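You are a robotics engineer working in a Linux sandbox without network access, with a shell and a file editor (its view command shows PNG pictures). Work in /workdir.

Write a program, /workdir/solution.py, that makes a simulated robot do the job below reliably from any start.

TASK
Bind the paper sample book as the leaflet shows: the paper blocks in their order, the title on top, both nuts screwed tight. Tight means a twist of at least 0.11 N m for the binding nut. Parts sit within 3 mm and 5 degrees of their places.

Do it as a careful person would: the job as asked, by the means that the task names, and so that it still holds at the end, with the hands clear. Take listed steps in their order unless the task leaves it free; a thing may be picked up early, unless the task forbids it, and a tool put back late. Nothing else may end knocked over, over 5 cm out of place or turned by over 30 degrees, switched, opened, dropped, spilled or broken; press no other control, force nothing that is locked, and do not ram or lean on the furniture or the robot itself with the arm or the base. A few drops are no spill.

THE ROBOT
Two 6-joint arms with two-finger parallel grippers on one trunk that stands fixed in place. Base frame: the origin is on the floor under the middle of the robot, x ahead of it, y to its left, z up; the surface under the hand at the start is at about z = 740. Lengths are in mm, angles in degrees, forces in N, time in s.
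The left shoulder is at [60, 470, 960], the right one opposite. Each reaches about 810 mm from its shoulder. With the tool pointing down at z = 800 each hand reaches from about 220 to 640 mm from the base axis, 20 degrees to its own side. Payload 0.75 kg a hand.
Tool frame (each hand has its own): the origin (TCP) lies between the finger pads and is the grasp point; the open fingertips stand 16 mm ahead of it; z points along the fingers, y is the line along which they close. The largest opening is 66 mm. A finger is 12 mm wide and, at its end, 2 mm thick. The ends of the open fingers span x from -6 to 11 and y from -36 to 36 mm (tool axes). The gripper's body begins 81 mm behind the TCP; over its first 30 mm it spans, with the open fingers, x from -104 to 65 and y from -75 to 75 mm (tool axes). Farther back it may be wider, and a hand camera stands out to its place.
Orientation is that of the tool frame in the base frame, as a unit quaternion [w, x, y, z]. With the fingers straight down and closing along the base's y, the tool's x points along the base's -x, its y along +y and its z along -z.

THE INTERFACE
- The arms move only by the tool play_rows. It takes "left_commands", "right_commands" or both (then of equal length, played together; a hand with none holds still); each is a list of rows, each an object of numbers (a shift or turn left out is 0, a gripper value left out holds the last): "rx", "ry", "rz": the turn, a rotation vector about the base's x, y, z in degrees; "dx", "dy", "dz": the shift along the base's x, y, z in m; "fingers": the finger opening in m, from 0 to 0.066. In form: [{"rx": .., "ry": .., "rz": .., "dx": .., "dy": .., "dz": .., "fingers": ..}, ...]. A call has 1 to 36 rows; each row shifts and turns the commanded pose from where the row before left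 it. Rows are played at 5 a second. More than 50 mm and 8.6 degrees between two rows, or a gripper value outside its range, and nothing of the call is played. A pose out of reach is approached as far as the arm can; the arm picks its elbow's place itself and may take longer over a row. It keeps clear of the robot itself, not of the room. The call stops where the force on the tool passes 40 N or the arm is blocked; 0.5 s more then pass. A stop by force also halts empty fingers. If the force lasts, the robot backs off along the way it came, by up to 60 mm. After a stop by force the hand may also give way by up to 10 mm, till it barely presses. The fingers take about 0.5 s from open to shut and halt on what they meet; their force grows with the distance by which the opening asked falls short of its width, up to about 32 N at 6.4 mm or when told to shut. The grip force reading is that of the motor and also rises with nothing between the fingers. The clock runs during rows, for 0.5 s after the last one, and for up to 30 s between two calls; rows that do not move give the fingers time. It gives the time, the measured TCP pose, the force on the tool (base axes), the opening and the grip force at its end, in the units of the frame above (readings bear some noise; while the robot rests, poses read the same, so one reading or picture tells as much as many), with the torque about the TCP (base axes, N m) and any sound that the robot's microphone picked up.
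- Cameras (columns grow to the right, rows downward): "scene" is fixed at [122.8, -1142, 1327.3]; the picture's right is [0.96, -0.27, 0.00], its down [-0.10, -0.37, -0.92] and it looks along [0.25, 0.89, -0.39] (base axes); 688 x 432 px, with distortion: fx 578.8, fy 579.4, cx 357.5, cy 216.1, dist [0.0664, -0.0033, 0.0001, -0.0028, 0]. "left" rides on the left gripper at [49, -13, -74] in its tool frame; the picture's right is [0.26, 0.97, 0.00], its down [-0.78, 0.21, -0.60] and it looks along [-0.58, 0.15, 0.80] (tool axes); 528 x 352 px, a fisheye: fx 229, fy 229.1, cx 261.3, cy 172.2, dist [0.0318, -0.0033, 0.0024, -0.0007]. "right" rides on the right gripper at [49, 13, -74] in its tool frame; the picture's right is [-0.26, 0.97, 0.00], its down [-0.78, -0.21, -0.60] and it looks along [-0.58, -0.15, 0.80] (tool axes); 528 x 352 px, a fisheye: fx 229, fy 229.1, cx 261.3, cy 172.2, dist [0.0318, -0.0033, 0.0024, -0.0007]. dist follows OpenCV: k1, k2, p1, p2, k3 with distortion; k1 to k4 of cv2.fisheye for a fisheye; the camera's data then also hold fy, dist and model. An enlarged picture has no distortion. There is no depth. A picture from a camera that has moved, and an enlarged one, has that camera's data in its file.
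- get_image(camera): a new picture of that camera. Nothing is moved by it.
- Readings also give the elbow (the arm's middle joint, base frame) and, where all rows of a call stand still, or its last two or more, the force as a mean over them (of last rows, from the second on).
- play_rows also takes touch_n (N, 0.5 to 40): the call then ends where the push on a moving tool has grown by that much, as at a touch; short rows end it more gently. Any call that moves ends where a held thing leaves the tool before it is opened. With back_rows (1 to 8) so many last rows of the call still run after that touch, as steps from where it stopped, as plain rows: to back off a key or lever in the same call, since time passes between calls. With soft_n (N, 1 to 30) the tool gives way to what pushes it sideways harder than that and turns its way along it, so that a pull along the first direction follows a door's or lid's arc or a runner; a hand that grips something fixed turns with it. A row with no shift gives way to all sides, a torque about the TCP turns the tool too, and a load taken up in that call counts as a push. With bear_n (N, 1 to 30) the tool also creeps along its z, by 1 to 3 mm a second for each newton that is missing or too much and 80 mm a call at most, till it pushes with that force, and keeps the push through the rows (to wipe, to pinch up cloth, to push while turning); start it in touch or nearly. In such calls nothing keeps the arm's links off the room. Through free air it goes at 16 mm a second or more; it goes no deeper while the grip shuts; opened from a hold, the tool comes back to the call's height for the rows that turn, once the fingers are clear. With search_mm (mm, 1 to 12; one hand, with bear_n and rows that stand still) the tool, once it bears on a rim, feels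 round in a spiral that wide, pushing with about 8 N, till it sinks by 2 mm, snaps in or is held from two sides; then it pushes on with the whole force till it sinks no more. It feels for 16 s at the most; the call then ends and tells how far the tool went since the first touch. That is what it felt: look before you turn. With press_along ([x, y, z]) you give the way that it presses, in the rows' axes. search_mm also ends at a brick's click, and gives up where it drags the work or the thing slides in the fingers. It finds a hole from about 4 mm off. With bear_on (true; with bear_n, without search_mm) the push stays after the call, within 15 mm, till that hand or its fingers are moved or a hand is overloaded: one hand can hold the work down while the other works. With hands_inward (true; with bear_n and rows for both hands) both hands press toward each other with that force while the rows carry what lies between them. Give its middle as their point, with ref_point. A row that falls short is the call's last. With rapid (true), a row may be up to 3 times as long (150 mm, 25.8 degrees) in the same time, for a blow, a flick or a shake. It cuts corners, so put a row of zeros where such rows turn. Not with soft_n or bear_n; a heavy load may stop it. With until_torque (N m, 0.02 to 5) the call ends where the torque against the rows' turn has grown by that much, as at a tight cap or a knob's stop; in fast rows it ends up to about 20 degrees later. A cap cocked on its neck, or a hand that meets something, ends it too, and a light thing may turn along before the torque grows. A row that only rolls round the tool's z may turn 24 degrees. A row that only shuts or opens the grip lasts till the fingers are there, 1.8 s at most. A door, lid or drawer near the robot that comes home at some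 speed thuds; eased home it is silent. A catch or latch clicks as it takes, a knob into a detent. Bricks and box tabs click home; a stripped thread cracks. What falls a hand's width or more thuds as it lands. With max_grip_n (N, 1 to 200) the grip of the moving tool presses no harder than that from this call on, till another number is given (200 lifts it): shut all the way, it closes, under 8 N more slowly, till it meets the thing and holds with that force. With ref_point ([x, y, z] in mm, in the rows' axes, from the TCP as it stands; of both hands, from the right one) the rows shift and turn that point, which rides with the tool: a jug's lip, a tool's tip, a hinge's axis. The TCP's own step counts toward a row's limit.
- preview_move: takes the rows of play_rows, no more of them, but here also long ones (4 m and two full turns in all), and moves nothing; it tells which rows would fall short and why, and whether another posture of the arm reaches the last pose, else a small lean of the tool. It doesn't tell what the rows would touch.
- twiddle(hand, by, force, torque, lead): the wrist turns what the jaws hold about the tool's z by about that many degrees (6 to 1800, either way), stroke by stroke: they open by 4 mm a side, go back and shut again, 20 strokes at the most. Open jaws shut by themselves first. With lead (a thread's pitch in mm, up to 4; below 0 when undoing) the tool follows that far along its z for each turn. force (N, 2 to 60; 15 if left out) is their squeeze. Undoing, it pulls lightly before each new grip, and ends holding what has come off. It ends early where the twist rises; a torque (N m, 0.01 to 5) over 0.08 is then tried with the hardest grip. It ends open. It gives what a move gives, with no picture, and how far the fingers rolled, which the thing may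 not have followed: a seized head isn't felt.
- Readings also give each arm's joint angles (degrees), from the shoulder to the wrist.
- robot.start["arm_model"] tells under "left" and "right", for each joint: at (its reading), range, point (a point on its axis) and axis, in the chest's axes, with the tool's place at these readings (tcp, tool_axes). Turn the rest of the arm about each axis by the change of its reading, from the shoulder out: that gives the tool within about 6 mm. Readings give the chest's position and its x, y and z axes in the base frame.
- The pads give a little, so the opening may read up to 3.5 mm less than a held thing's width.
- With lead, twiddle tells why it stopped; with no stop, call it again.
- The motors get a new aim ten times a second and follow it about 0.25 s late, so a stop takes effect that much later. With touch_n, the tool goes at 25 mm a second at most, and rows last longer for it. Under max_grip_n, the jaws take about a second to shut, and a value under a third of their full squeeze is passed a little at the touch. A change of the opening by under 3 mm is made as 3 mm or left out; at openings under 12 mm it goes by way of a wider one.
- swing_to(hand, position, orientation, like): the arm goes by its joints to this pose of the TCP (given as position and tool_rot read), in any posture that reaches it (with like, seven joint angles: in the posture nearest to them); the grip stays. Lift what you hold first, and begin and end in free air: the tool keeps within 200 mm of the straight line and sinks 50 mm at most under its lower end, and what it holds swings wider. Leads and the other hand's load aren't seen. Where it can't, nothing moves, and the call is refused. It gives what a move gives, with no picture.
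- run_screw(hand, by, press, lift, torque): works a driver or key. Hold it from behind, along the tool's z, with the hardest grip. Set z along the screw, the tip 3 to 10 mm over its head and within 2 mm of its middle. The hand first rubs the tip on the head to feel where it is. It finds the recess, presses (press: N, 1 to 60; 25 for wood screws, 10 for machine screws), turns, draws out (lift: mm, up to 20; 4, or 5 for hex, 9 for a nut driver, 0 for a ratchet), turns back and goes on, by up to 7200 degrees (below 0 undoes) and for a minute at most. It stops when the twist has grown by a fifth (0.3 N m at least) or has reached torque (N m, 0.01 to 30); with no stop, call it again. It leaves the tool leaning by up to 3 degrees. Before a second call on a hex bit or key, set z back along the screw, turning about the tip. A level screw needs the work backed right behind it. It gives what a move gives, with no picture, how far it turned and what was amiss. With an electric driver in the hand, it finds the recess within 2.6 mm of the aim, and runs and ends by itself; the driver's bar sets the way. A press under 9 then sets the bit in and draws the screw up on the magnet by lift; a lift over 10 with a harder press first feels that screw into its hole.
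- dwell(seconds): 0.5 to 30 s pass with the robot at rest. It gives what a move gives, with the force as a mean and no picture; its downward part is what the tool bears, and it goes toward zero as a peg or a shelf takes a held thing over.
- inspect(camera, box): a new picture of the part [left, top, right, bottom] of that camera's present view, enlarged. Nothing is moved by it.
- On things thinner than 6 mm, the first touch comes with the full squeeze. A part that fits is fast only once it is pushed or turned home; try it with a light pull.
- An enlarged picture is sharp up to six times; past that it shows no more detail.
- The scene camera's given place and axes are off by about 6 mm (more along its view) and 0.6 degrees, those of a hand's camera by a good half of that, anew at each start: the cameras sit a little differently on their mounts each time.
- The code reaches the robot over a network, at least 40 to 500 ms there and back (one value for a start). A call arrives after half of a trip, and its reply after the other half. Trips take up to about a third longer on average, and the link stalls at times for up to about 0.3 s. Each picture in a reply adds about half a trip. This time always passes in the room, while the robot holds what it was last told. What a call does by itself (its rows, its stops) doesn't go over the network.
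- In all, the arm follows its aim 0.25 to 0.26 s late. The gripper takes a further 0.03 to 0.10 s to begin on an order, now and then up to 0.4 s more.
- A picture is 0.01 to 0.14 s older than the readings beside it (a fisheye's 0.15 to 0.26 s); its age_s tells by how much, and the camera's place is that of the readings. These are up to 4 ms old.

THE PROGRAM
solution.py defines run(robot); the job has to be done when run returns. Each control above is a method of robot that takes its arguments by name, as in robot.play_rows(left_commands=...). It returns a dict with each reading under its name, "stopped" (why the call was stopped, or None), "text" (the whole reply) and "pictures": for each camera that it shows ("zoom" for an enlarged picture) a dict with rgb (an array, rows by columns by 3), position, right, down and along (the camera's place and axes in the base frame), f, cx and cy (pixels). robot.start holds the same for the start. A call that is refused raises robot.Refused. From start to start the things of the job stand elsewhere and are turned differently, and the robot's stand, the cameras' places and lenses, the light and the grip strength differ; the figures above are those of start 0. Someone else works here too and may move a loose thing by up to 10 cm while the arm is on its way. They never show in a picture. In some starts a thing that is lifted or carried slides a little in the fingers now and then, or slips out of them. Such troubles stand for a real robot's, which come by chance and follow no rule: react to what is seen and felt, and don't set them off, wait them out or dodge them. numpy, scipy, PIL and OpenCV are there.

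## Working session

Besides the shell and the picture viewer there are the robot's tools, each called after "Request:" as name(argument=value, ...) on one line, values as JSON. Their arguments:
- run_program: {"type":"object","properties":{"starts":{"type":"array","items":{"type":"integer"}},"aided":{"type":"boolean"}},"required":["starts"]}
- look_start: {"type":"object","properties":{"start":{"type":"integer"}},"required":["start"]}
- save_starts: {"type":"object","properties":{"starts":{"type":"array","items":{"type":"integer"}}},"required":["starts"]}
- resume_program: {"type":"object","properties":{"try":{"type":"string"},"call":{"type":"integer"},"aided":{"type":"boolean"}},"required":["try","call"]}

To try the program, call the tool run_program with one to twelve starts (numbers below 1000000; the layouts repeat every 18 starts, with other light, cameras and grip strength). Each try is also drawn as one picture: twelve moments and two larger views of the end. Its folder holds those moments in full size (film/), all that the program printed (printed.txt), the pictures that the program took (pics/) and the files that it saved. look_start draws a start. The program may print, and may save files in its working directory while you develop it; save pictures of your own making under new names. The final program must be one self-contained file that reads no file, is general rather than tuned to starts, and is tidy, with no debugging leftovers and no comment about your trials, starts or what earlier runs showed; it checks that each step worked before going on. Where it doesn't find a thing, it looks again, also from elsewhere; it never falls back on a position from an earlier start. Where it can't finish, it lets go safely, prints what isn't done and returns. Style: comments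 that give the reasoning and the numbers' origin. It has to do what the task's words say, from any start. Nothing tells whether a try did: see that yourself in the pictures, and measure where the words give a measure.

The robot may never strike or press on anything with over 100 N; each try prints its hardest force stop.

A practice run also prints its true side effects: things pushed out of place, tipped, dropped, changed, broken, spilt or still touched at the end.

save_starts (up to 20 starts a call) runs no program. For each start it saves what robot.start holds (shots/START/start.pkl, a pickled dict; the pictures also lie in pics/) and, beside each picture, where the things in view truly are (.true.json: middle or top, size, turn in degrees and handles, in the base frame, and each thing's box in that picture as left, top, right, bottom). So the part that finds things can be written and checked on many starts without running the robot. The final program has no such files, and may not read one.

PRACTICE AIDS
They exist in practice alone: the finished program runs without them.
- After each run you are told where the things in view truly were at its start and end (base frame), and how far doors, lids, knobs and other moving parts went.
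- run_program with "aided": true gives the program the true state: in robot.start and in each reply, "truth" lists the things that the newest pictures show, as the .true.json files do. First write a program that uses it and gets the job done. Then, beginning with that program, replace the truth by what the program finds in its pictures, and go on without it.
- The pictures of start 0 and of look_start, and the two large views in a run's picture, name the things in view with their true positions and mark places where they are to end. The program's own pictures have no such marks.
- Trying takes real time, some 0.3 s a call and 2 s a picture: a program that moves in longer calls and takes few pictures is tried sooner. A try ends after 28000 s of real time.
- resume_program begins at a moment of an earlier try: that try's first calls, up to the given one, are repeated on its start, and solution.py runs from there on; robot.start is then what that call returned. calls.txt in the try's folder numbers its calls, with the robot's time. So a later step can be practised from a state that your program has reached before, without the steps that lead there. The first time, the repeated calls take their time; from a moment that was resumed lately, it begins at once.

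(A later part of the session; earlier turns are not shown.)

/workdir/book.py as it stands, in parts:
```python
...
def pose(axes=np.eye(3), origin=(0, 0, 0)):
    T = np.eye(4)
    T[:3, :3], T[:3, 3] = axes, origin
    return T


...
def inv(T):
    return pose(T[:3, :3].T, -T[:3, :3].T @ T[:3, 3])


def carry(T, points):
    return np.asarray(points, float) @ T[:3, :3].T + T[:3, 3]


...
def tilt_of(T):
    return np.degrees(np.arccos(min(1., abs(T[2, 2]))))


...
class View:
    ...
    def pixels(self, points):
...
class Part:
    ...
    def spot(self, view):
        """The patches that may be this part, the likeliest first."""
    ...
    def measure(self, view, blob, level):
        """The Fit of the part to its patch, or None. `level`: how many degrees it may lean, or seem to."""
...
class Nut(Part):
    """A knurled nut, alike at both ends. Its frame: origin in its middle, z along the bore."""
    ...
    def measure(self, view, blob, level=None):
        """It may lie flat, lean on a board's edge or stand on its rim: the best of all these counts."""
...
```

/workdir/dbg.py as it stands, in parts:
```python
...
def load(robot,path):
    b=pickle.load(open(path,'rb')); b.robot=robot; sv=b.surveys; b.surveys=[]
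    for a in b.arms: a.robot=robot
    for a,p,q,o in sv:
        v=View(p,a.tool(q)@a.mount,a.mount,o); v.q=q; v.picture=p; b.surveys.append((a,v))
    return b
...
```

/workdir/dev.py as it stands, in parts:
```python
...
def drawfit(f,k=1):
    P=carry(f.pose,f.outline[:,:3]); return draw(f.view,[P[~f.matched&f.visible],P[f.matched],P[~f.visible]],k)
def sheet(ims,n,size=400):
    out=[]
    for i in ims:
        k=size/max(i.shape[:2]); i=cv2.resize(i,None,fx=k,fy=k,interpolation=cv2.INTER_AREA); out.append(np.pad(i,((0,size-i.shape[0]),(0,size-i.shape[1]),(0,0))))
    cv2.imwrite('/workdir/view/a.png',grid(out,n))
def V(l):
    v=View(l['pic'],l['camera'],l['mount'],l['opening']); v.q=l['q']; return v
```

View /workdir/runs/036_start1/film.png

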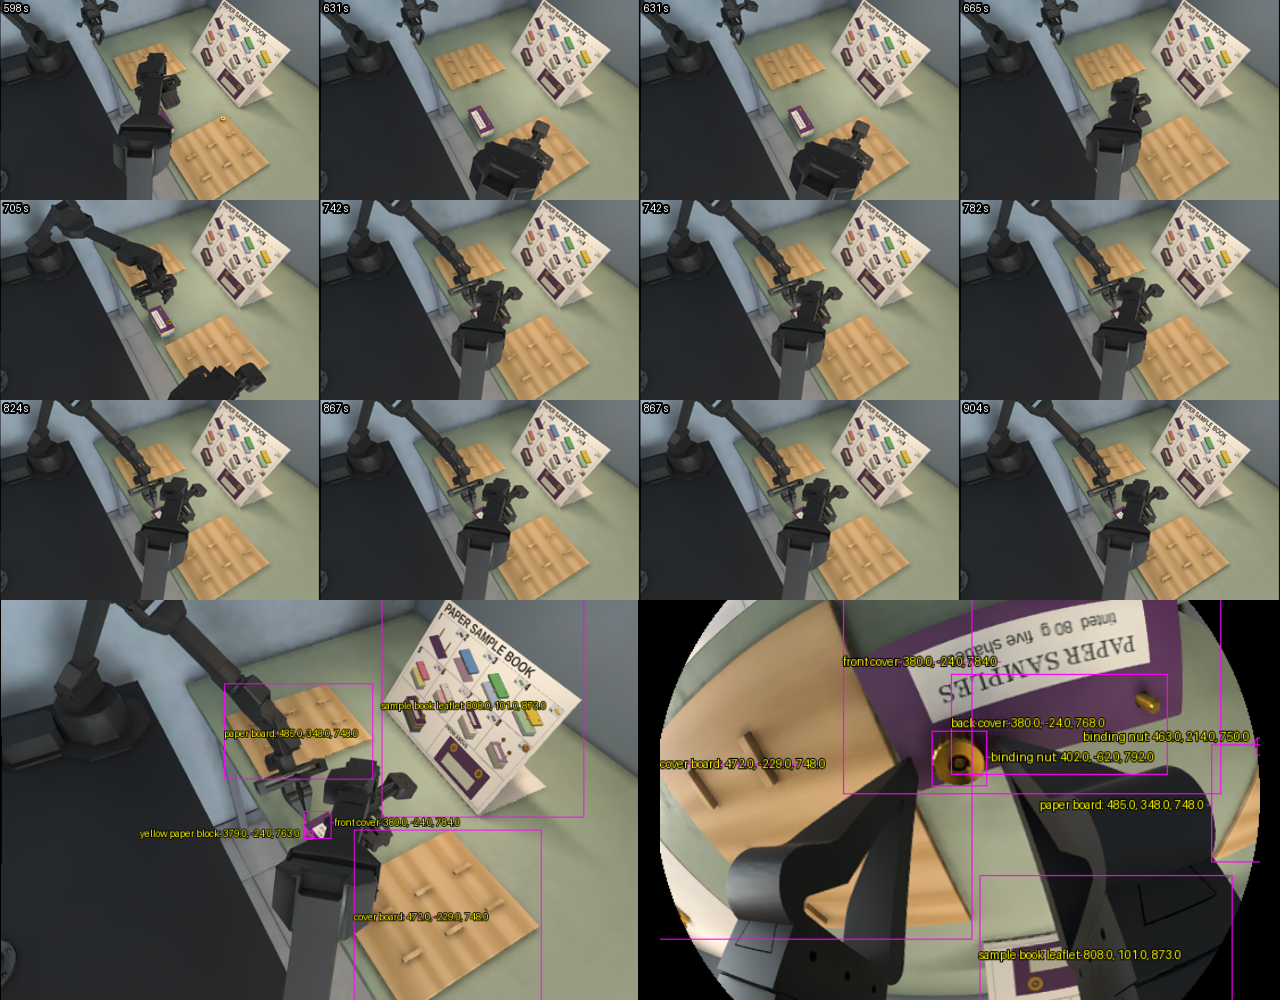

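View /workdir/view/a.png

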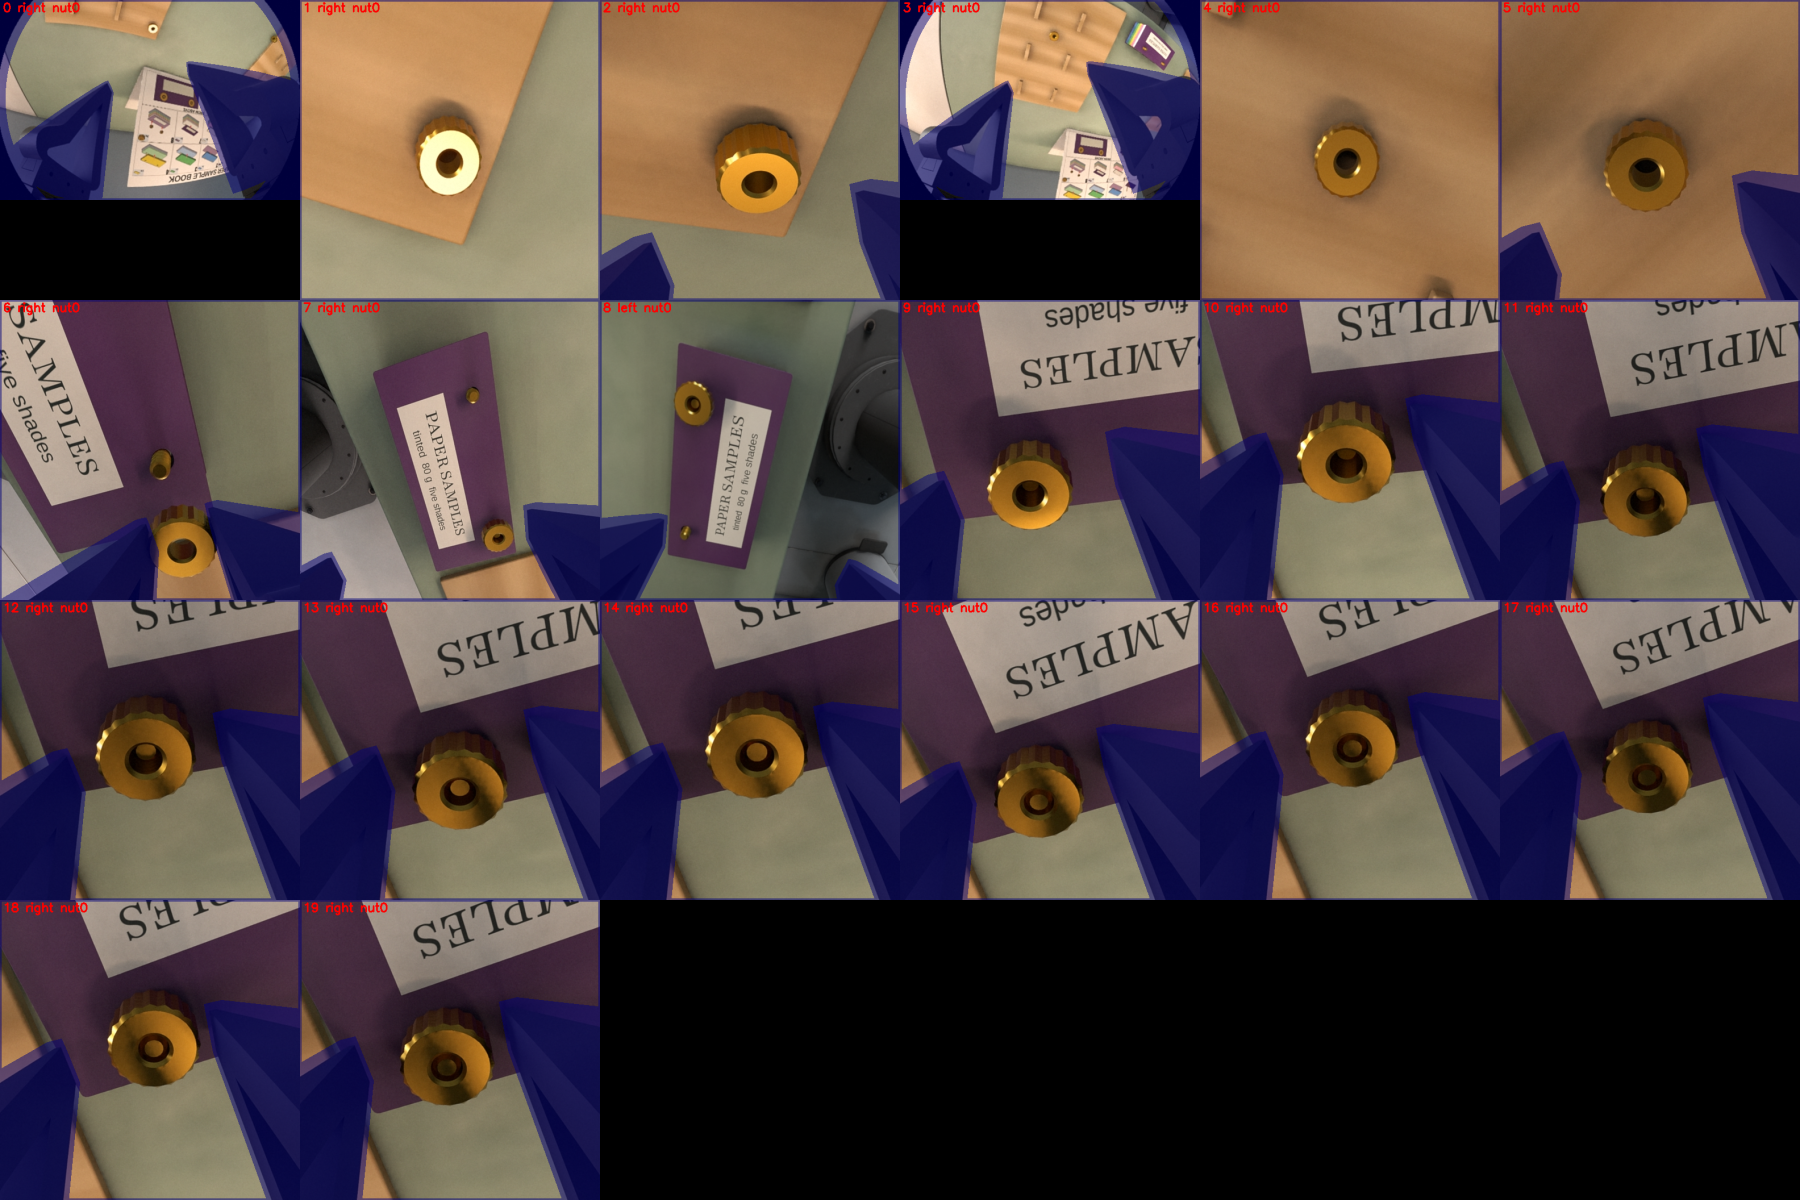

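```bash
cd /workdir; cat > d20.py <<'E'
from dev import *
D=pickle.load(open(sys.argv[1]+'/log.pkl','rb')); L=D['log']
n=Nut(); n.on_book=True; n.floor=786; ims=[]
st=pickle.load(open('shots/1/start.pkl','rb'))
for l in L[7:]:
    v=V(l); bs=n.spot(v)
    for b in bs[:1]:
        f=n.measure(v,b)
        if f is None: print('none'); continue
        T=v.camera@inv(v.mount)
        print(l['side'],f.pose[:3,3],'in tool',carry(inv(T),f.pose[:3,3]),'share %.2f ov %.2f'%(f.share,f.overlap),'tool',T[:3,3],'tilt %.1f'%tilt_of(T),l['q'],np.sqrt(np.diag(f.covariance))[:3])
        u=v.pixels(f.pose[:3,3]).astype(int)*2; r=240; im=np.pad(drawfit(f,2),((r,r),(r,r),(0,0))); ims.append(im[u[1]:u[1]+2*r,u[0]:u[0]+2*r])
sheet(ims,4,400)
for p in D['play'][-175:]:
    print(p['side'][0],p['n'],p['q'],None if p['qc'] is None else p['q']-p['qc'],p['F'],p['M'],p['stopped'] or '')
E
OMP_NUM_THREADS=1 timeout 300 python d20.py runs/036_start1 | cut -c1-200 | head -120
```

```text
Traceback (most recent call last):
  File "/workdir/d20.py", line 10, in <module>
    T=v.camera@inv(v.mount)
                   ^^^^^^^
AttributeError: 'View' object has no attribute 'mount'
```

View /workdir/view/a.png

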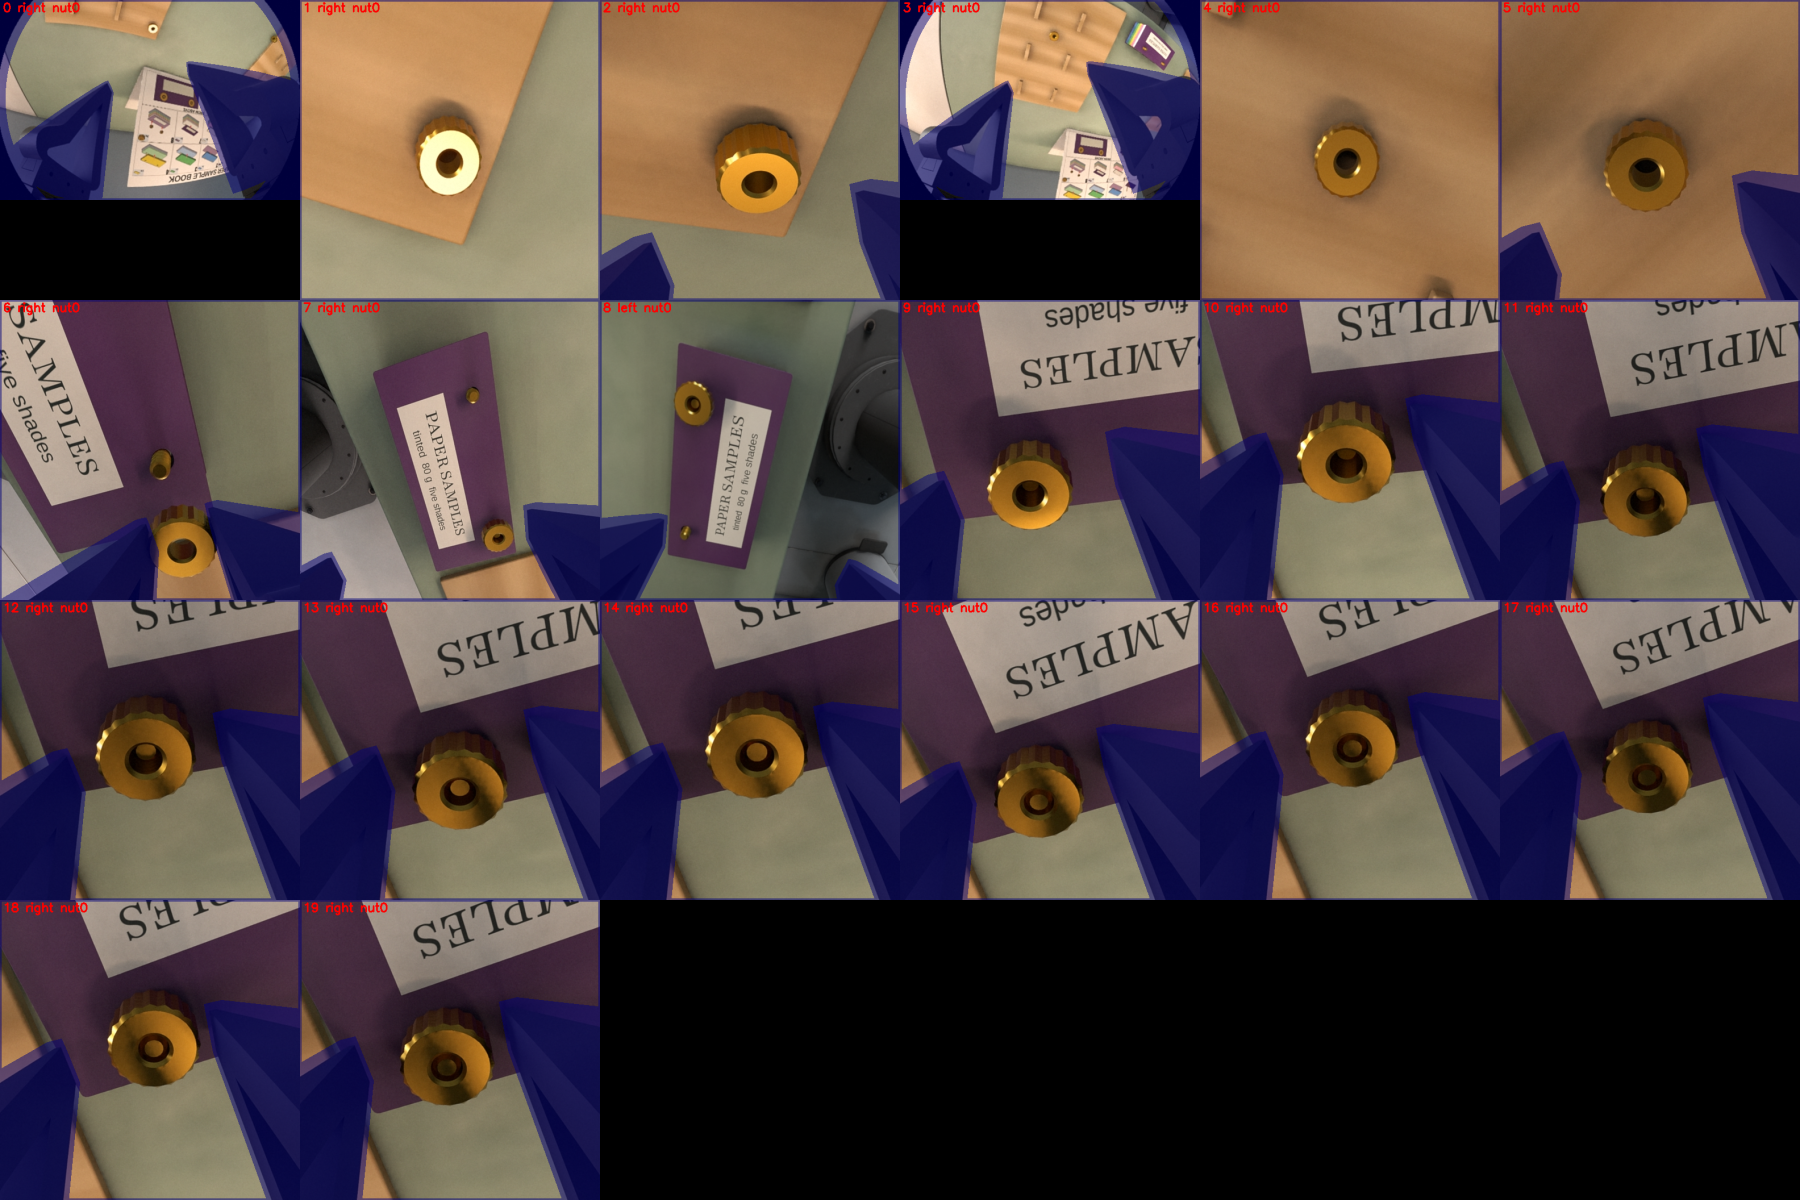

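```bash
cd /workdir; sed -i "s/inv(v.mount)/inv(l['mount'])/" d20.py; OMP_NUM_THREADS=1 timeout 300 python d20.py runs/036_start1 | cut -c1-190 | head -135
```

```text
right [378.91 -44.82 795.8 ] in tool [-47.85  33.14 109.68] share 1.00 ov 0.73 tool [348.76   4.92 905.51] tilt 0.0 [ 58.69  45.32  49.2   -1.53  86.98 148.46] [0.13 0.61 1.09]
left [392.53 -37.94 797.77] in tool [ 31.11 -42.79 108.82] share 0.94 ov 0.89 tool [351.39  -4.13 906.43] tilt 0.2 [ 58.43  45.65  48.16   4.49  87.32 143.11] [0.23 0.17 0.98]
right [387.75 -50.89 788.62] in tool [-11.08  -4.28  40.33] share 0.92 ov 0.89 tool [376.62 -47.27 829.  ] tilt 0.3 [53.11 42.96 68.61 -1.37 70.29 45.49] [0.39 0.09 0.63]
right [387.6  -51.31 790.06] in tool [ 1.45  0.72 12.15] share 0.90 ov 0.89 tool [389.15 -51.83 802.21] tilt 0.5 [51.83 46.22 67.89 -1.63 67.91 43.71] [0.26 0.07 0.38]
right [398.06 -53.62 786.34] in tool [-5.71  0.75 16.16] share 0.86 ov 0.89 tool [392.4  -54.48 802.51] tilt 0.4 [51.43 46.13 68.01 -1.8  67.8  45.36] [0.18 0.24 0.47]
right [396.71 -53.37 787.35] in tool [ 3.12  0.52 17.18] share 0.88 ov 0.91 tool [399.79 -53.68 804.54] tilt 0.3 [50.89 46.79 66.31 -1.86 68.49 44.56] [0.14 0.19 0.33]
right [405.82 -55.11 784.63] in tool [-7.17 -1.98 19.54] share 0.87 ov 0.92 tool [398.48 -53.3  804.12] tilt 0.4 [51.06 46.72 66.53 -1.96 68.35 45.4 ] [0.1  0.14 0.45]
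right [402.54 -54.26 786.54] in tool [ 3.08  2.73 17.07] share 0.95 ov 0.88 tool [405.86 -56.63 803.61] tilt 0.8 [50.13 47.83 64.49 -1.68 70.08 43.86] [0.16 0.06 0.31]
right [405.85 -56.86 791.02] in tool [ 0.38  0.52 11.49] share 1.00 ov 0.77 tool [406.34 -57.25 802.51] tilt 0.8 [50.01 47.87 64.64 -1.58 69.86 45.13] [0.19 0.06 0.27]
right [405.8  -56.59 790.8 ] in tool [ 4.49  2.61 14.09] share 1.00 ov 0.79 tool [410.56 -58.99 804.84] tilt 1.0 [49.4  48.09 63.72 -1.15 70.71 44.23] [0.18 0.05 0.28]
right [411.06 -57.56 788.47] in tool [-6.13 -0.03 13.82] share 0.85 ov 0.82 tool [405.18 -57.56 802.4 ] tilt 1.0 [49.81 47.65 65.09 -0.77 69.61 45.17] [0.26 0.07 0.83]
right [406.02 -56.72 790.62] in tool [ 4.85  3.86 16.47] share 1.00 ov 0.80 tool [410.95 -60.41 807.1 ] tilt 0.4 [49.46 47.28 64.83 -1.69 69.86 45.17] [0.22 0.04 0.35]
right [410.69 -57.95 787.95] in tool [-2.93  1.46 16.12] share 0.84 ov 0.87 tool [408.05 -59.33 804.13] tilt 1.0 [49.59 47.75 64.53 -1.16 70.27 44.46] [0.49 0.16 0.21]
r 3 [31.88 35.61 97.28 -1.63 48.59 58.21] [-0.11  0.31  0.69  0.03 -0.13  0.16] [-1.0, -1.5, 1.2] [-0.05, 0.08, -0.04] 
r 0 [31.87 35.63 97.27 -1.6  48.43 58.2 ] None [-0.9, -0.3, 3.6] [-0.07, 0.09, -0.01] 
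r 3 [31.79 34.   96.96 -1.59 50.4  57.98] [-0.11  1.94  0.73  0.22 -0.23 -0.38] [0.5, -0.1, -2.4] [0.02, -0.12, 0.0] 
r 2 [31.66 29.1  96.27 -1.58 55.47 57.81] [-0.17  1.5   1.23  0.2  -0.7  -0.32] [-0.4, -0.4, -1.9] [0.1, -0.08, -0.03] 
r 18 [ 51.81  41.06  74.08  -1.67  66.4  141.13] [-0.27  0.44  0.84 -0.05 -0.3  -0.23] [-1.9, -3.7, 0.4] [0.08, -0.06, 0.0] 
r 3 [ 53.11  43.31  69.58  -1.59  68.25 142.26] [ 0.04  0.21  1.26 -0.51 -0.46 -0.04] [-2.9, -4.4, -0.1] [0.08, -0.09, -0.01] 
r 1 [ 53.1   43.29  69.57  -2.2   67.45 142.78] [-0.01  0.76  0.58  0.01  0.08  0.07] [0.4, 0.6, -0.4] [-0.06, 0.08, -0.03] 
r 1 [ 53.1   43.29  69.6   -2.1   67.21 142.77] [-0.01  0.77  0.61 -0.33 -0.31  0.47] [0.2, 1.2, 0.9] [-0.07, 0.05, -0.01] 
r 1 [ 53.11  43.3   69.61  -2.1   67.21 142.77] [-0.    0.77  0.62 -0.39 -0.44  0.54] [1.2, 0.5, 0.4] [-0.06, 0.02, 0.0] 
r 1 [ 53.11  43.3   69.62  -2.1   67.2  142.46] [ 0.    0.78  0.63 -0.44 -0.48  0.29] [-0.3, -0.6, 0.2] [0.04, -0.09, -0.01] 
r 1 [ 53.13  43.3   69.62  -2.1   67.2  142.47] [ 0.02  0.78  0.63 -0.47 -0.51  0.1 ] [-0.7, -1.3, -0.6] [0.04, -0.05, 0.02] 
r 1 [ 53.13  43.32  69.62  -2.09  67.24 142.47] [ 0.02  0.79  0.63 -0.45 -0.53  0.05] [1.2, 0.4, -0.1] [0.03, -0.04, 0.06] 
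r 1 [ 53.12  43.32  69.61  -2.09  67.3  142.47] [ 0.01  0.79  0.63 -0.5  -0.47  0.03] [-0.6, -1.3, -1.0] [0.06, -0.08, 0.01] 
r 1 [ 53.12  43.33  69.6   -2.07  67.46 142.9 ] [ 0.01  0.81  0.61 -0.54 -0.3   0.46] [0.2, -1.2, -0.1] [0.08, -0.1, 0.04] 
r 1 [ 53.11  43.34  69.6   -1.46  67.46 142.19] [-0.    0.81  0.61 -0.   -0.22  0.04] [1.3, 1.9, -0.6] [-0.09, 0.04, 0.02] 
r 1 [ 53.11  43.33  69.73  -1.7   67.18 142.6 ] [ 0.    0.8   0.74  0.11 -0.49  0.1 ] [1.0, 1.4, 0.2] [-0.02, 0.06, -0.03] 
r 1 [ 53.12  43.32  69.72  -1.93  67.51 142.64] [ 0.01  0.8   0.74 -0.12 -0.1   0.37] [-2.5, -1.9, -0.5] [0.11, -0.04, 0.0] 
r 1 [ 53.11  43.32  69.54  -1.87  67.54 142.54] [-0.    0.8   0.55 -0.19  0.17  0.31] [-0.9, -3.3, 0.2] [0.04, -0.04, 0.04] 
r 1 [ 53.11  43.33  69.52  -1.87  67.53 142.54] [-0.    0.54  0.53 -0.2  -0.15  0.3 ] [-0.9, -1.6, -0.2] [-0.04, -0.04, 0.02] 
r 1 [ 53.1   43.63  69.49  -1.88  67.5  142.53] [-0.01  0.57  0.5  -0.22 -0.2   0.31] [-1.8, -2.9, 0.6] [0.07, -0.06, 0.0] 
r 1 [ 53.09  43.64  69.5   -1.88  67.52 142.53] [-0.02  0.31  0.51 -0.28 -0.26  0.35] [0.5, 0.3, 0.6] [-0.05, 0.02, 0.01] 
r 1 [ 53.11  44.    69.5   -1.85  67.5  142.54] [ 0.    0.39  0.51 -0.29 -0.25  0.38] [-0.5, -0.6, 0.2] [-0.04, 0.02, 0.03] 
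r 1 [ 53.11  44.25  69.53  -1.89  67.49 142.55] [ 0.    0.38  0.55 -0.23 -0.27  0.35] [-1.2, -0.2, 0.4] [-0.03, -0.02, 0.0] 
r 1 [ 53.12  44.42  69.52  -1.88  67.42 142.55] [ 0.01  0.27  0.53 -0.24  0.07  0.35] [0.0, 0.7, 1.4] [-0.1, 0.05, -0.01] 
r 1 [ 53.09  44.63  69.56  -1.84  67.06 142.53] [-0.02  0.21  0.58 -0.18 -0.18  0.31] [0.2, -0.7, 1.8] [-0.07, 0.17, 0.04] 
r 1 [ 53.07  44.69  69.5   -1.85  67.03 142.53] [-0.04 -0.01  0.51 -0.28  0.15  0.38] [-2.2, -3.2, 5.5] [-0.05, 0.13, 0.01] 
r 1 [ 53.05  44.69  69.51  -1.81  66.98 142.51] [-0.06 -0.27  0.52 -0.31 -0.03  0.42] [-2.6, -3.3, 8.4] [-0.08, 0.08, 0.02] 
r 1 [ 52.98  44.69  69.52  -1.57  66.9  142.36] [-0.13 -0.52  0.54 -0.13 -0.12  0.33] [-3.1, -4.6, 10.6] [-0.04, -0.02, 0.01] 
r 1 [ 52.97  44.7   69.5   -1.57  66.9  142.36] [-0.14 -0.75  0.52 -0.32 -0.15  0.5 ] [-1.1, -3.1, 12.8] [-0.13, 0.07, -0.01] 
r 1 [ 53.03  44.71  69.49  -1.65  66.89 142.37] [ 0.05  1.13  0.58  0.06 -0.19 -0.  ] [0.6, 0.9, 2.0] [0.06, 0.04, 0.03] 
r 0 [ 53.05  44.7   69.49  -1.89  66.91 142.44] None [1.6, 1.4, -0.6] [0.03, 0.06, -0.06] 
r 3 [ 53.02  42.4   67.81  -1.88  71.13 142.4 ] [-0.03  2.15  0.84  0.13 -0.1  -0.01] [0.8, 0.5, -2.4] [0.02, 0.0, -0.02] 
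r 0 [ 53.03  42.3   67.82  -1.89  71.02 142.4 ] None [1.2, 1.9, -0.9] [-0.08, 0.09, 0.0] 
r 1 [ 53.02  41.35  67.15  -1.9   72.32 142.42] [-0.01  1.99  1.05  0.1  -0.59  0.02] [0.5, 0.7, -1.7] [0.09, -0.05, 0.0] 
r 4 [ 58.81  45.34  49.19  -1.6   86.98 148.58] [ 0.24  0.22  1.3  -0.21 -0.66  0.3 ] [-3.0, -5.1, -1.4] [0.06, -0.14, 0.03] 
r 27 [ 16.97 -22.21 132.99  -1.52  69.4   13.48] [-0.59  0.66  0.05  0.27 -0.27 -0.31] [2.1, 0.9, 0.0] [0.02, -0.07, -0.01] 
l 26 [ 58.4   45.85  47.81   4.49  87.51 143.13] [-0.33  0.42  1.15 -0.08 -0.54 -0.36] [-2.9, 4.9, -0.1] [-0.1, -0.08, -0.02] 
l 24 [ 41.47  27.57 105.38  66.48  35.99  78.37] [-0.38  2.28  0.23  1.17  0.27 -1.72] [2.3, -2.1, -2.0] [0.0, 0.05, -0.13] 
l 2 [ 41.57  29.37 105.67  68.94  34.6   74.63] [-0.27  0.59  0.2   0.54  0.37 -0.91] [0.3, 0.4, 2.0] [0.0, 0.04, -0.1] 
l 0 [ 41.61  29.44 105.71  68.93  34.23  74.61] None [0.9, -0.5, 2.4] [0.0, 0.03, -0.13] 
l 3 [ 41.64  31.84 105.76  73.    33.19  70.61] [-0.11  0.62  0.59  0.83  0.1  -1.01] [-0.5, 0.2, 1.6] [-0.02, 0.05, -0.09] 
l 5 [ 41.63  33.69 104.95  76.19  33.05  67.  ] [-0.07 -0.06  0.18  0.35  0.7  -0.41] [-5.9, 5.0, 13.1] [-0.03, 0.02, -0.06] 
r 26 [ 53.01  41.42  67.23  -1.8   72.92 142.7 ] [-0.01  0.09  1.63 -0.15 -0.76  0.06] [-2.9, -4.3, -0.4] [0.08, -0.02, -0.02] 
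r 1 [ 53.09  42.91  67.79  -1.82  71.   142.75] [-0.04  0.39  0.16 -0.45  0.06  0.05] [0.6, 0.1, 0.7] [-0.05, 0.09, 0.02] 
r 5 [53.08 42.99 68.5  -1.31 70.38 45.38] [-0.04  0.47  0.88  0.07 -0.56  0.38] [-0.5, -1.0, 1.0] [0.07, -0.05, -0.01] 
r 3 [51.94 44.3  67.63 -1.49 69.38 44.08] [-0.04  0.04  1.72  0.36 -0.3   0.31] [-2.3, -3.0, 1.4] [-0.04, 0.06, 0.01] 
r 2 [51.85 45.38 67.59 -1.51 68.41 43.47] [-0.02  0.24  0.9   0.16 -0.12 -0.11] [-1.0, -0.4, 0.7] [-0.11, 0.05, 0.03] 
r 1 [51.83 45.36 67.6  -1.67 68.   43.92] [-0.06  0.59  0.75  0.26 -0.39 -0.14] [0.2, 1.0, 0.9] [-0.09, 0.04, -0.01] 
r 1 [51.84 45.37 67.62 -1.68 67.99 43.82] [-0.06  0.6   0.77  0.09 -0.68  0.01] [0.7, 0.5, 0.4] [-0.02, -0.04, 0.02] 
r 1 [51.82 45.39 67.62 -1.64 68.01 43.8 ] [-0.08  0.61  0.77  0.13 -0.69 -0.08] [0.4, 1.4, -0.5] [-0.01, -0.05, 0.03] 
r 1 [51.84 45.41 67.61 -1.67 68.21 43.81] [-0.05  0.37  0.75  0.05 -0.53 -0.02] [0.1, -0.7, 0.4] [0.03, -0.05, 0.02] 
r 1 [51.83 45.42 67.67 -1.67 68.16 43.81] [-0.07  0.11  0.81  0.14 -0.49 -0.1 ] [0.3, 1.5, 1.2] [-0.1, 0.04, 0.0] 
r 1 [51.84 45.72 67.72 -1.7  68.09 43.82] [-0.06  0.14  0.86  0.06 -0.48 -0.06] [-0.5, -0.7, 0.5] [-0.04, 0.0, 0.01] 
r 1 [51.84 46.01 67.77 -1.68 67.96 43.76] [-0.06  0.16  0.91  0.08 -0.57 -0.13] [-0.8, 0.6, 0.5] [-0.07, 0.01, 0.0] 
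r 1 [51.84 46.28 67.75 -1.65 67.99 43.71] [-0.06  0.27  0.89  0.12 -0.13 -0.23] [-2.6, -2.5, 1.9] [-0.09, -0.01, -0.02] 
r 1 [51.81 46.29 67.74 -1.61 67.98 43.69] [-0.07  0.89  0.72  0.1  -0.25  0.04] [1.0, 1.5, 1.0] [-0.08, -0.02, -0.01] 
r 5 [ 51.5   46.31  67.78  -1.77  68.18 144.63] [-0.39  0.9   0.77 -0.05 -0.04 -0.37] [-1.4, -2.6, 0.8] [0.03, 0.11, 0.03] 
r 5 [51.49 46.31 67.79 -1.7  67.7  45.32] [-0.4   0.9   0.77  0.02 -0.52  0.32] [2.1, 1.3, 0.4] [-0.02, 0.0, 0.0] 
r 5 [ 51.9   46.31  67.78  -1.68  67.91 144.79] [ 0.02  0.9   0.76  0.03 -0.32 -0.21] [-0.1, -1.0, 0.8] [0.18, 0.03, 0.06] 
r 1 [ 51.91  46.32  67.78  -1.67  67.91 147.35] [ 0.03  0.91  0.77  0.04 -0.31 -0.15] [1.0, 1.2, 0.1] [0.07, 0.12, 0.0] 
r 1 [ 51.93  46.3   67.81  -1.71  67.9  149.66] [ 0.04  0.9   0.79 -0.   -0.32 -0.34] [0.9, 1.8, 0.2] [0.04, 0.14, 0.0] 
r 1 [ 51.94  46.31  67.81  -1.73  67.92 152.49] [ 0.05  0.91  0.79 -0.02 -0.31 -0.01] [0.9, 2.0, -0.4] [-0.01, 0.19, 0.02] 
r 1 [ 51.95  46.31  67.82  -1.78  67.9  154.79] [ 0.07  0.9   0.8  -0.06 -0.32 -0.21] [-0.1, 0.4, -0.1] [0.05, 0.17, 0.0] 
r 1 [ 51.95  46.32  67.8   -1.76  67.9  157.27] [ 0.07  0.91  0.79 -0.05 -0.33 -0.23] [0.9, 1.6, 0.4] [0.03, 0.18, 0.02] 
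r 1 [ 51.98  46.29  67.86  -1.81  67.86 159.72] [ 0.09  0.88  0.84 -0.09 -0.37 -0.28] [1.1, 0.1, 0.5] [0.04, 0.16, 0.04] 
r 1 [ 51.97  46.3   67.85  -1.79  67.86 162.41] [ 0.09  0.89  0.84 -0.07 -0.36 -0.09] [0.4, 0.8, -0.2] [0.07, 0.15, 0.03] 
r 1 [ 51.98  46.29  67.87  -1.78  67.84 164.9 ] [ 0.09  0.88  0.85 -0.07 -0.38 -0.1 ] [2.2, 1.0, 0.5] [0.08, 0.21, 0.04] 
r 6 [51.35 46.28 67.83 -1.72 67.88 45.42] [-0.54  0.88  0.81 -0.01 -0.34  0.42] [0.3, -1.5, 0.2] [0.07, -0.09, -0.01] 
r 5 [ 51.54  46.27  67.88  -1.82  68.11 144.71] [-0.35  0.87  0.86 -0.11 -0.11 -0.29] [-0.9, -1.7, -1.0] [0.02, 0.07, 0.04] 
r 5 [51.48 46.29 67.78 -1.84 67.9  45.4 ] [-0.4   0.89  0.77 -0.12 -0.32  0.4 ] [0.4, 0.3, 0.7] [-0.02, -0.03, -0.01] 
r 5 [ 51.83  46.28  67.8   -1.73  67.89 144.72] [-0.05  0.87  0.78 -0.02 -0.33 -0.28] [0.3, -1.2, -0.2] [0.12, 0.03, 0.07] 
r 1 [ 51.83  46.29  67.79  -1.73  67.9  147.27] [-0.05  0.88  0.77 -0.01 -0.33 -0.23] [-1.2, -1.2, -0.6] [0.09, 0.1, 0.05] 
r 1 [ 51.84  46.3   67.78  -1.76  67.91 149.88] [-0.04  0.89  0.77 -0.04 -0.31 -0.12] [-0.4, -1.8, 0.0] [0.1, 0.13, 0.02] 
r 1 [ 51.81  46.29  67.8   -1.68  67.88 152.22] [-0.07  0.88  0.78  0.03 -0.34 -0.28] [1.3, 1.6, 0.4] [0.08, 0.13, 0.05] 
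r 1 [ 51.86  46.3   67.8   -1.78  67.9  154.79] [-0.03  0.89  0.78 -0.06 -0.33 -0.21] [1.7, 1.0, 0.2] [0.04, 0.2, -0.01] 
r 1 [ 51.82  46.3   67.8   -1.69  67.91 157.12] [-0.06  0.89  0.78  0.02 -0.32 -0.38] [0.2, 1.1, 1.6] [-0.05, 0.09, 0.03] 
r 1 [ 51.83  46.29  67.8   -1.7   67.88 159.7 ] [-0.06  0.89  0.78  0.02 -0.34 -0.3 ] [-0.5, -2.1, -0.3] [0.06, 0.14, 0.01] 
r 1 [ 51.84  46.3   67.79  -1.73  67.9  162.28] [-0.04  0.9   0.77 -0.02 -0.32 -0.22] [-0.9, -1.7, -0.2] [0.1, 0.16, 0.0] 
r 1 [ 51.83  46.31  67.78  -1.7   67.91 164.62] [-0.05  0.9   0.76  0.01 -0.32 -0.38] [-1.2, -1.6, 0.4] [0.11, 0.14, 0.04] 
r 6 [51.54 46.31 67.69 -1.87 67.99 45.32] [-0.35  0.9   0.67 -0.16 -0.23  0.32] [-1.3, -1.2, 0.2] [0.07, -0.03, -0.04] 
r 5 [ 51.58  46.29  67.81  -1.8   68.09 144.77] [-0.31  0.89  0.8  -0.08 -0.13 -0.23] [1.8, 0.4, 1.6] [-0.09, 0.09, 0.03] 
r 5 [51.34 46.27 67.76 -1.83 67.97 45.38] [-0.55  0.87  0.75 -0.12 -0.25  0.38] [2.0, 1.8, 1.3] [-0.06, 0.05, 0.0] 
r 5 [ 51.58  46.29  67.78  -1.83  68.1  144.73] [-0.31  0.88  0.77 -0.12 -0.13 -0.27] [0.2, -1.7, 0.3] [-0.03, 0.21, 0.05] 
r 5 [51.39 46.29 67.8  -1.78 67.85 45.35] [-0.5   0.88  0.78 -0.06 -0.38  0.35] [1.5, -1.2, 1.7] [-0.04, -0.02, 0.02] 
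r 3 [51.   46.21 65.62 -1.49 70.   44.66] [ 0.13  2.09  1.12 -0.13 -0.5   0.55] [1.2, 1.0, -1.7] [0.06, -0.06, 0.0] 
r 1 [50.97 46.13 66.71 -1.58 68.98 44.19] [ 0.21  1.58  0.6   0.07 -0.35  0.27] [3.9, 4.3, -0.5] [-0.08, 0.08, -0.02] 
r 1 [50.97 46.11 66.73 -2.11 68.49 44.82] [0.01 0.63 0.77 0.19 0.16 0.09] [-1.8, -1.0, -0.5] [-0.07, 0.07, 0.02] 
r 1 [50.98 46.12 66.7  -2.11 68.48 44.93] [ 0.01  0.64  0.74 -0.03  0.21  0.51] [-1.1, -3.2, 0.4] [-0.03, 0.04, -0.05] 
r 1 [50.92 46.15 66.66 -1.97 68.16 44.29] [-0.05  0.4   0.71  0.11 -0.12 -0.03] [-1.2, -0.8, 1.5] [-0.09, 0.05, 0.0] 
r 1 [50.95 46.38 66.63 -2.   68.36 44.69] [-0.01  0.37  0.67 -0.14 -0.22  0.17] [-3.0, -2.4, 0.5] [0.04, -0.09, 0.01] 
r 1 [50.95 46.63 66.58 -1.97 68.37 44.74] [-0.01  0.35  0.62  0.05  0.03  0.32] [-2.2, -2.1, 1.7] [-0.07, 0.04, 0.0] 
r 1 [50.94 46.64 66.62 -1.93 68.19 44.73] [-0.02  0.2   0.66  0.1  -0.02  0.34] [0.0, -1.3, 0.9] [-0.06, 0.04, -0.01] 
r 1 [50.91 46.8  66.6  -1.9  68.1  44.71] [-0.06  0.2   0.64  0.1  -0.11  0.35] [-0.7, -2.9, 1.0] [-0.11, 0.07, -0.01] 
r 1 [50.87 46.83 66.27 -1.81 68.46 44.51] [-0.03  0.96  0.42  0.14  0.07 -0.06] [0.4, -0.3, 0.8] [-0.09, 0.03, -0.04] 
r 5 [ 50.49  46.83  66.31  -1.98  68.53 144.82] [-0.42  0.96  0.46 -0.03  0.14 -0.18] [0.6, -1.1, 2.0] [-0.07, 0.13, 0.05] 
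r 5 [51.01 46.81 66.42 -1.91 68.11 45.07] [ 0.1   0.94  0.57  0.03 -0.28  0.07] [1.7, 1.3, 1.1] [-0.06, -0.01, 0.02] 
r 5 [ 51.52  46.83  66.41  -1.79  68.16 144.96] [ 0.62  0.96  0.56  0.16 -0.23 -0.04] [0.5, 2.3, -0.6] [-0.08, 0.12, 0.01] 
r 5 [51.16 46.82 66.57 -1.92 68.19 45.52] [ 0.26  0.95  0.73  0.03 -0.2   0.52] [0.4, 0.9, 1.0] [-0.04, 0.05, -0.07] 
r 5 [ 50.89  46.81  66.56  -1.98  68.36 145.  ] [-0.01  0.94  0.71 -0.03 -0.04  0.  ] [-1.7, -1.4, 0.6] [-0.06, 0.04, 0.01] 
r 5 [51.06 46.82 66.42 -1.99 68.39 45.33] [ 0.16  0.95  0.57 -0.04 -0.    0.33] [-1.2, -1.5, -0.2] [-0.02, -0.02, 0.0] 
r 5 [ 51.19  46.85  66.38  -1.95  68.27 144.99] [ 0.29  0.98  0.54  0.   -0.12 -0.01] [-1.2, -1.9, -1.3] [0.09, 0.06, 0.0] 
r 5 [51.04 46.84 66.39 -1.92 68.25 45.63] [ 0.14  0.97  0.55  0.03 -0.14  0.63] [2.2, 2.1, -0.1] [-0.1, 0.07, -0.02] 
r 5 [ 51.    46.84  66.47  -1.94  68.27 144.88] [ 0.1   0.97  0.62  0.01 -0.12 -0.12] [0.2, 0.1, 0.6] [-0.11, 0.15, 0.03] 
r 5 [51.11 46.81 66.47 -1.94 68.1  45.5 ] [ 0.21  0.94  0.63  0.01 -0.29  0.5 ] [1.7, 1.3, -0.1] [-0.1, 0.06, -0.04] 
r 5 [ 51.08  46.83  66.47  -1.93  68.17 144.74] [ 0.18  0.97  0.62  0.02 -0.22 -0.26] [-1.7, -0.7, 0.7] [0.12, -0.03, 0.02] 
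r 5 [51.07 46.8  66.42 -1.95 68.4  45.37] [ 0.16  0.93  0.57 -0.    0.01  0.37] [-1.9, -1.8, 0.4] [-0.02, 0.01, 0.01] 
r 2 [50.15 46.94 63.98 -1.47 70.96 43.98] [ 0.08  2.13  0.75 -0.12 -0.2   0.41] [-1.0, -1.1, -2.1] [0.06, -0.08, 0.0] 
r 1 [50.12 46.85 64.52 -1.43 70.09 44.02] [ 0.01  1.34  0.15  0.23 -0.1   0.36] [2.0, 3.5, 0.3] [-0.03, 0.11, -0.01] 
r 1 [50.13 46.83 64.7  -1.47 69.87 44.04] [0.02 0.67 0.75 0.15 0.08 0.38] [-2.1, -2.0, 0.6] [-0.07, 0.06, 0.0] 
r 1 [50.14 46.85 64.54 -1.49 69.88 43.98] [0.02 0.69 0.59 0.18 0.36 0.32] [-3.0, -3.0, 0.8] [-0.01, 0.02, 0.0] 
r 1 [50.12 46.95 64.5  -1.69 69.66 43.96] [ 0.01  0.52  0.56 -0.01 -0.13  0.27] [-1.1, -2.0, 0.9] [0.01, 0.0, 0.0] 
r 1 [50.14 46.94 64.56 -1.69 69.55 43.97] [ 0.02  0.52  0.61 -0.22 -0.48  0.32] [0.4, 0.8, 0.3] [-0.09, 0.03, -0.01] 
r 1 [50.13 46.97 64.54 -1.66 70.05 44.01] [ 0.01  0.54  0.59 -0.17 -0.01  0.34] [-2.5, -3.1, 0.8] [0.04, -0.08, 0.0] 
r 1 [50.14 47.01 64.53 -1.58 69.61 43.9 ] [ 0.02  0.59  0.58 -0.14 -0.11  0.3 ] [-1.1, -1.1, -0.3] [-0.05, -0.04, 0.03] 
r 1 [50.13 47.   64.59 -1.57 69.57 43.84] [ 0.01  0.31  0.64 -0.04 -0.49  0.14] [-1.0, -1.4, 0.1] [0.04, -0.05, -0.02] 
r 1 [50.12 47.23 64.56 -1.57 69.66 43.84] [ 0.01  0.27  0.62 -0.06 -0.36  0.1 ] [-1.6, -1.0, 0.7] [0.03, -0.08, 0.0] 
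r 1 [50.15 47.62 64.59 -1.55 69.64 43.85] [ 0.03  0.4   0.64 -0.09 -0.4   0.13] [-2.6, -2.0, 0.3] [0.04, -0.08, -0.02] 
r 1 [50.11 47.91 64.48 -1.56 69.7  43.84] [-0.    0.51  0.53  0.03  0.06  0.03] [-2.3, -3.1, 2.4] [0.01, -0.04, 0.01] 
r 1 [50.13 47.93 64.31 -1.59 70.17 43.85] [0.02 1.   0.4  0.01 0.29 0.13] [0.1, 0.1, 0.9] [-0.04, 0.1, 0.02] 
r 5 [ 49.99  47.91  64.33  -1.67  69.97 144.82] [-0.12  0.99  0.42 -0.07  0.09 -0.18] [0.9, 0.9, 0.6] [-0.04, 0.21, 0.03] 
r 5 [50.22 47.87 64.41 -1.53 69.99 45.53] [0.11 0.95 0.5  0.07 0.11 0.53] [-0.1, 0.5, 0.5] [-0.05, 0.09, -0.01] 
r 5 [ 50.46  47.95  64.37  -1.4   69.66 144.59] [ 0.35  1.02  0.46  0.2  -0.22 -0.41] [-0.7, 1.5, 0.3] [0.14, 0.0, 0.0] 
```

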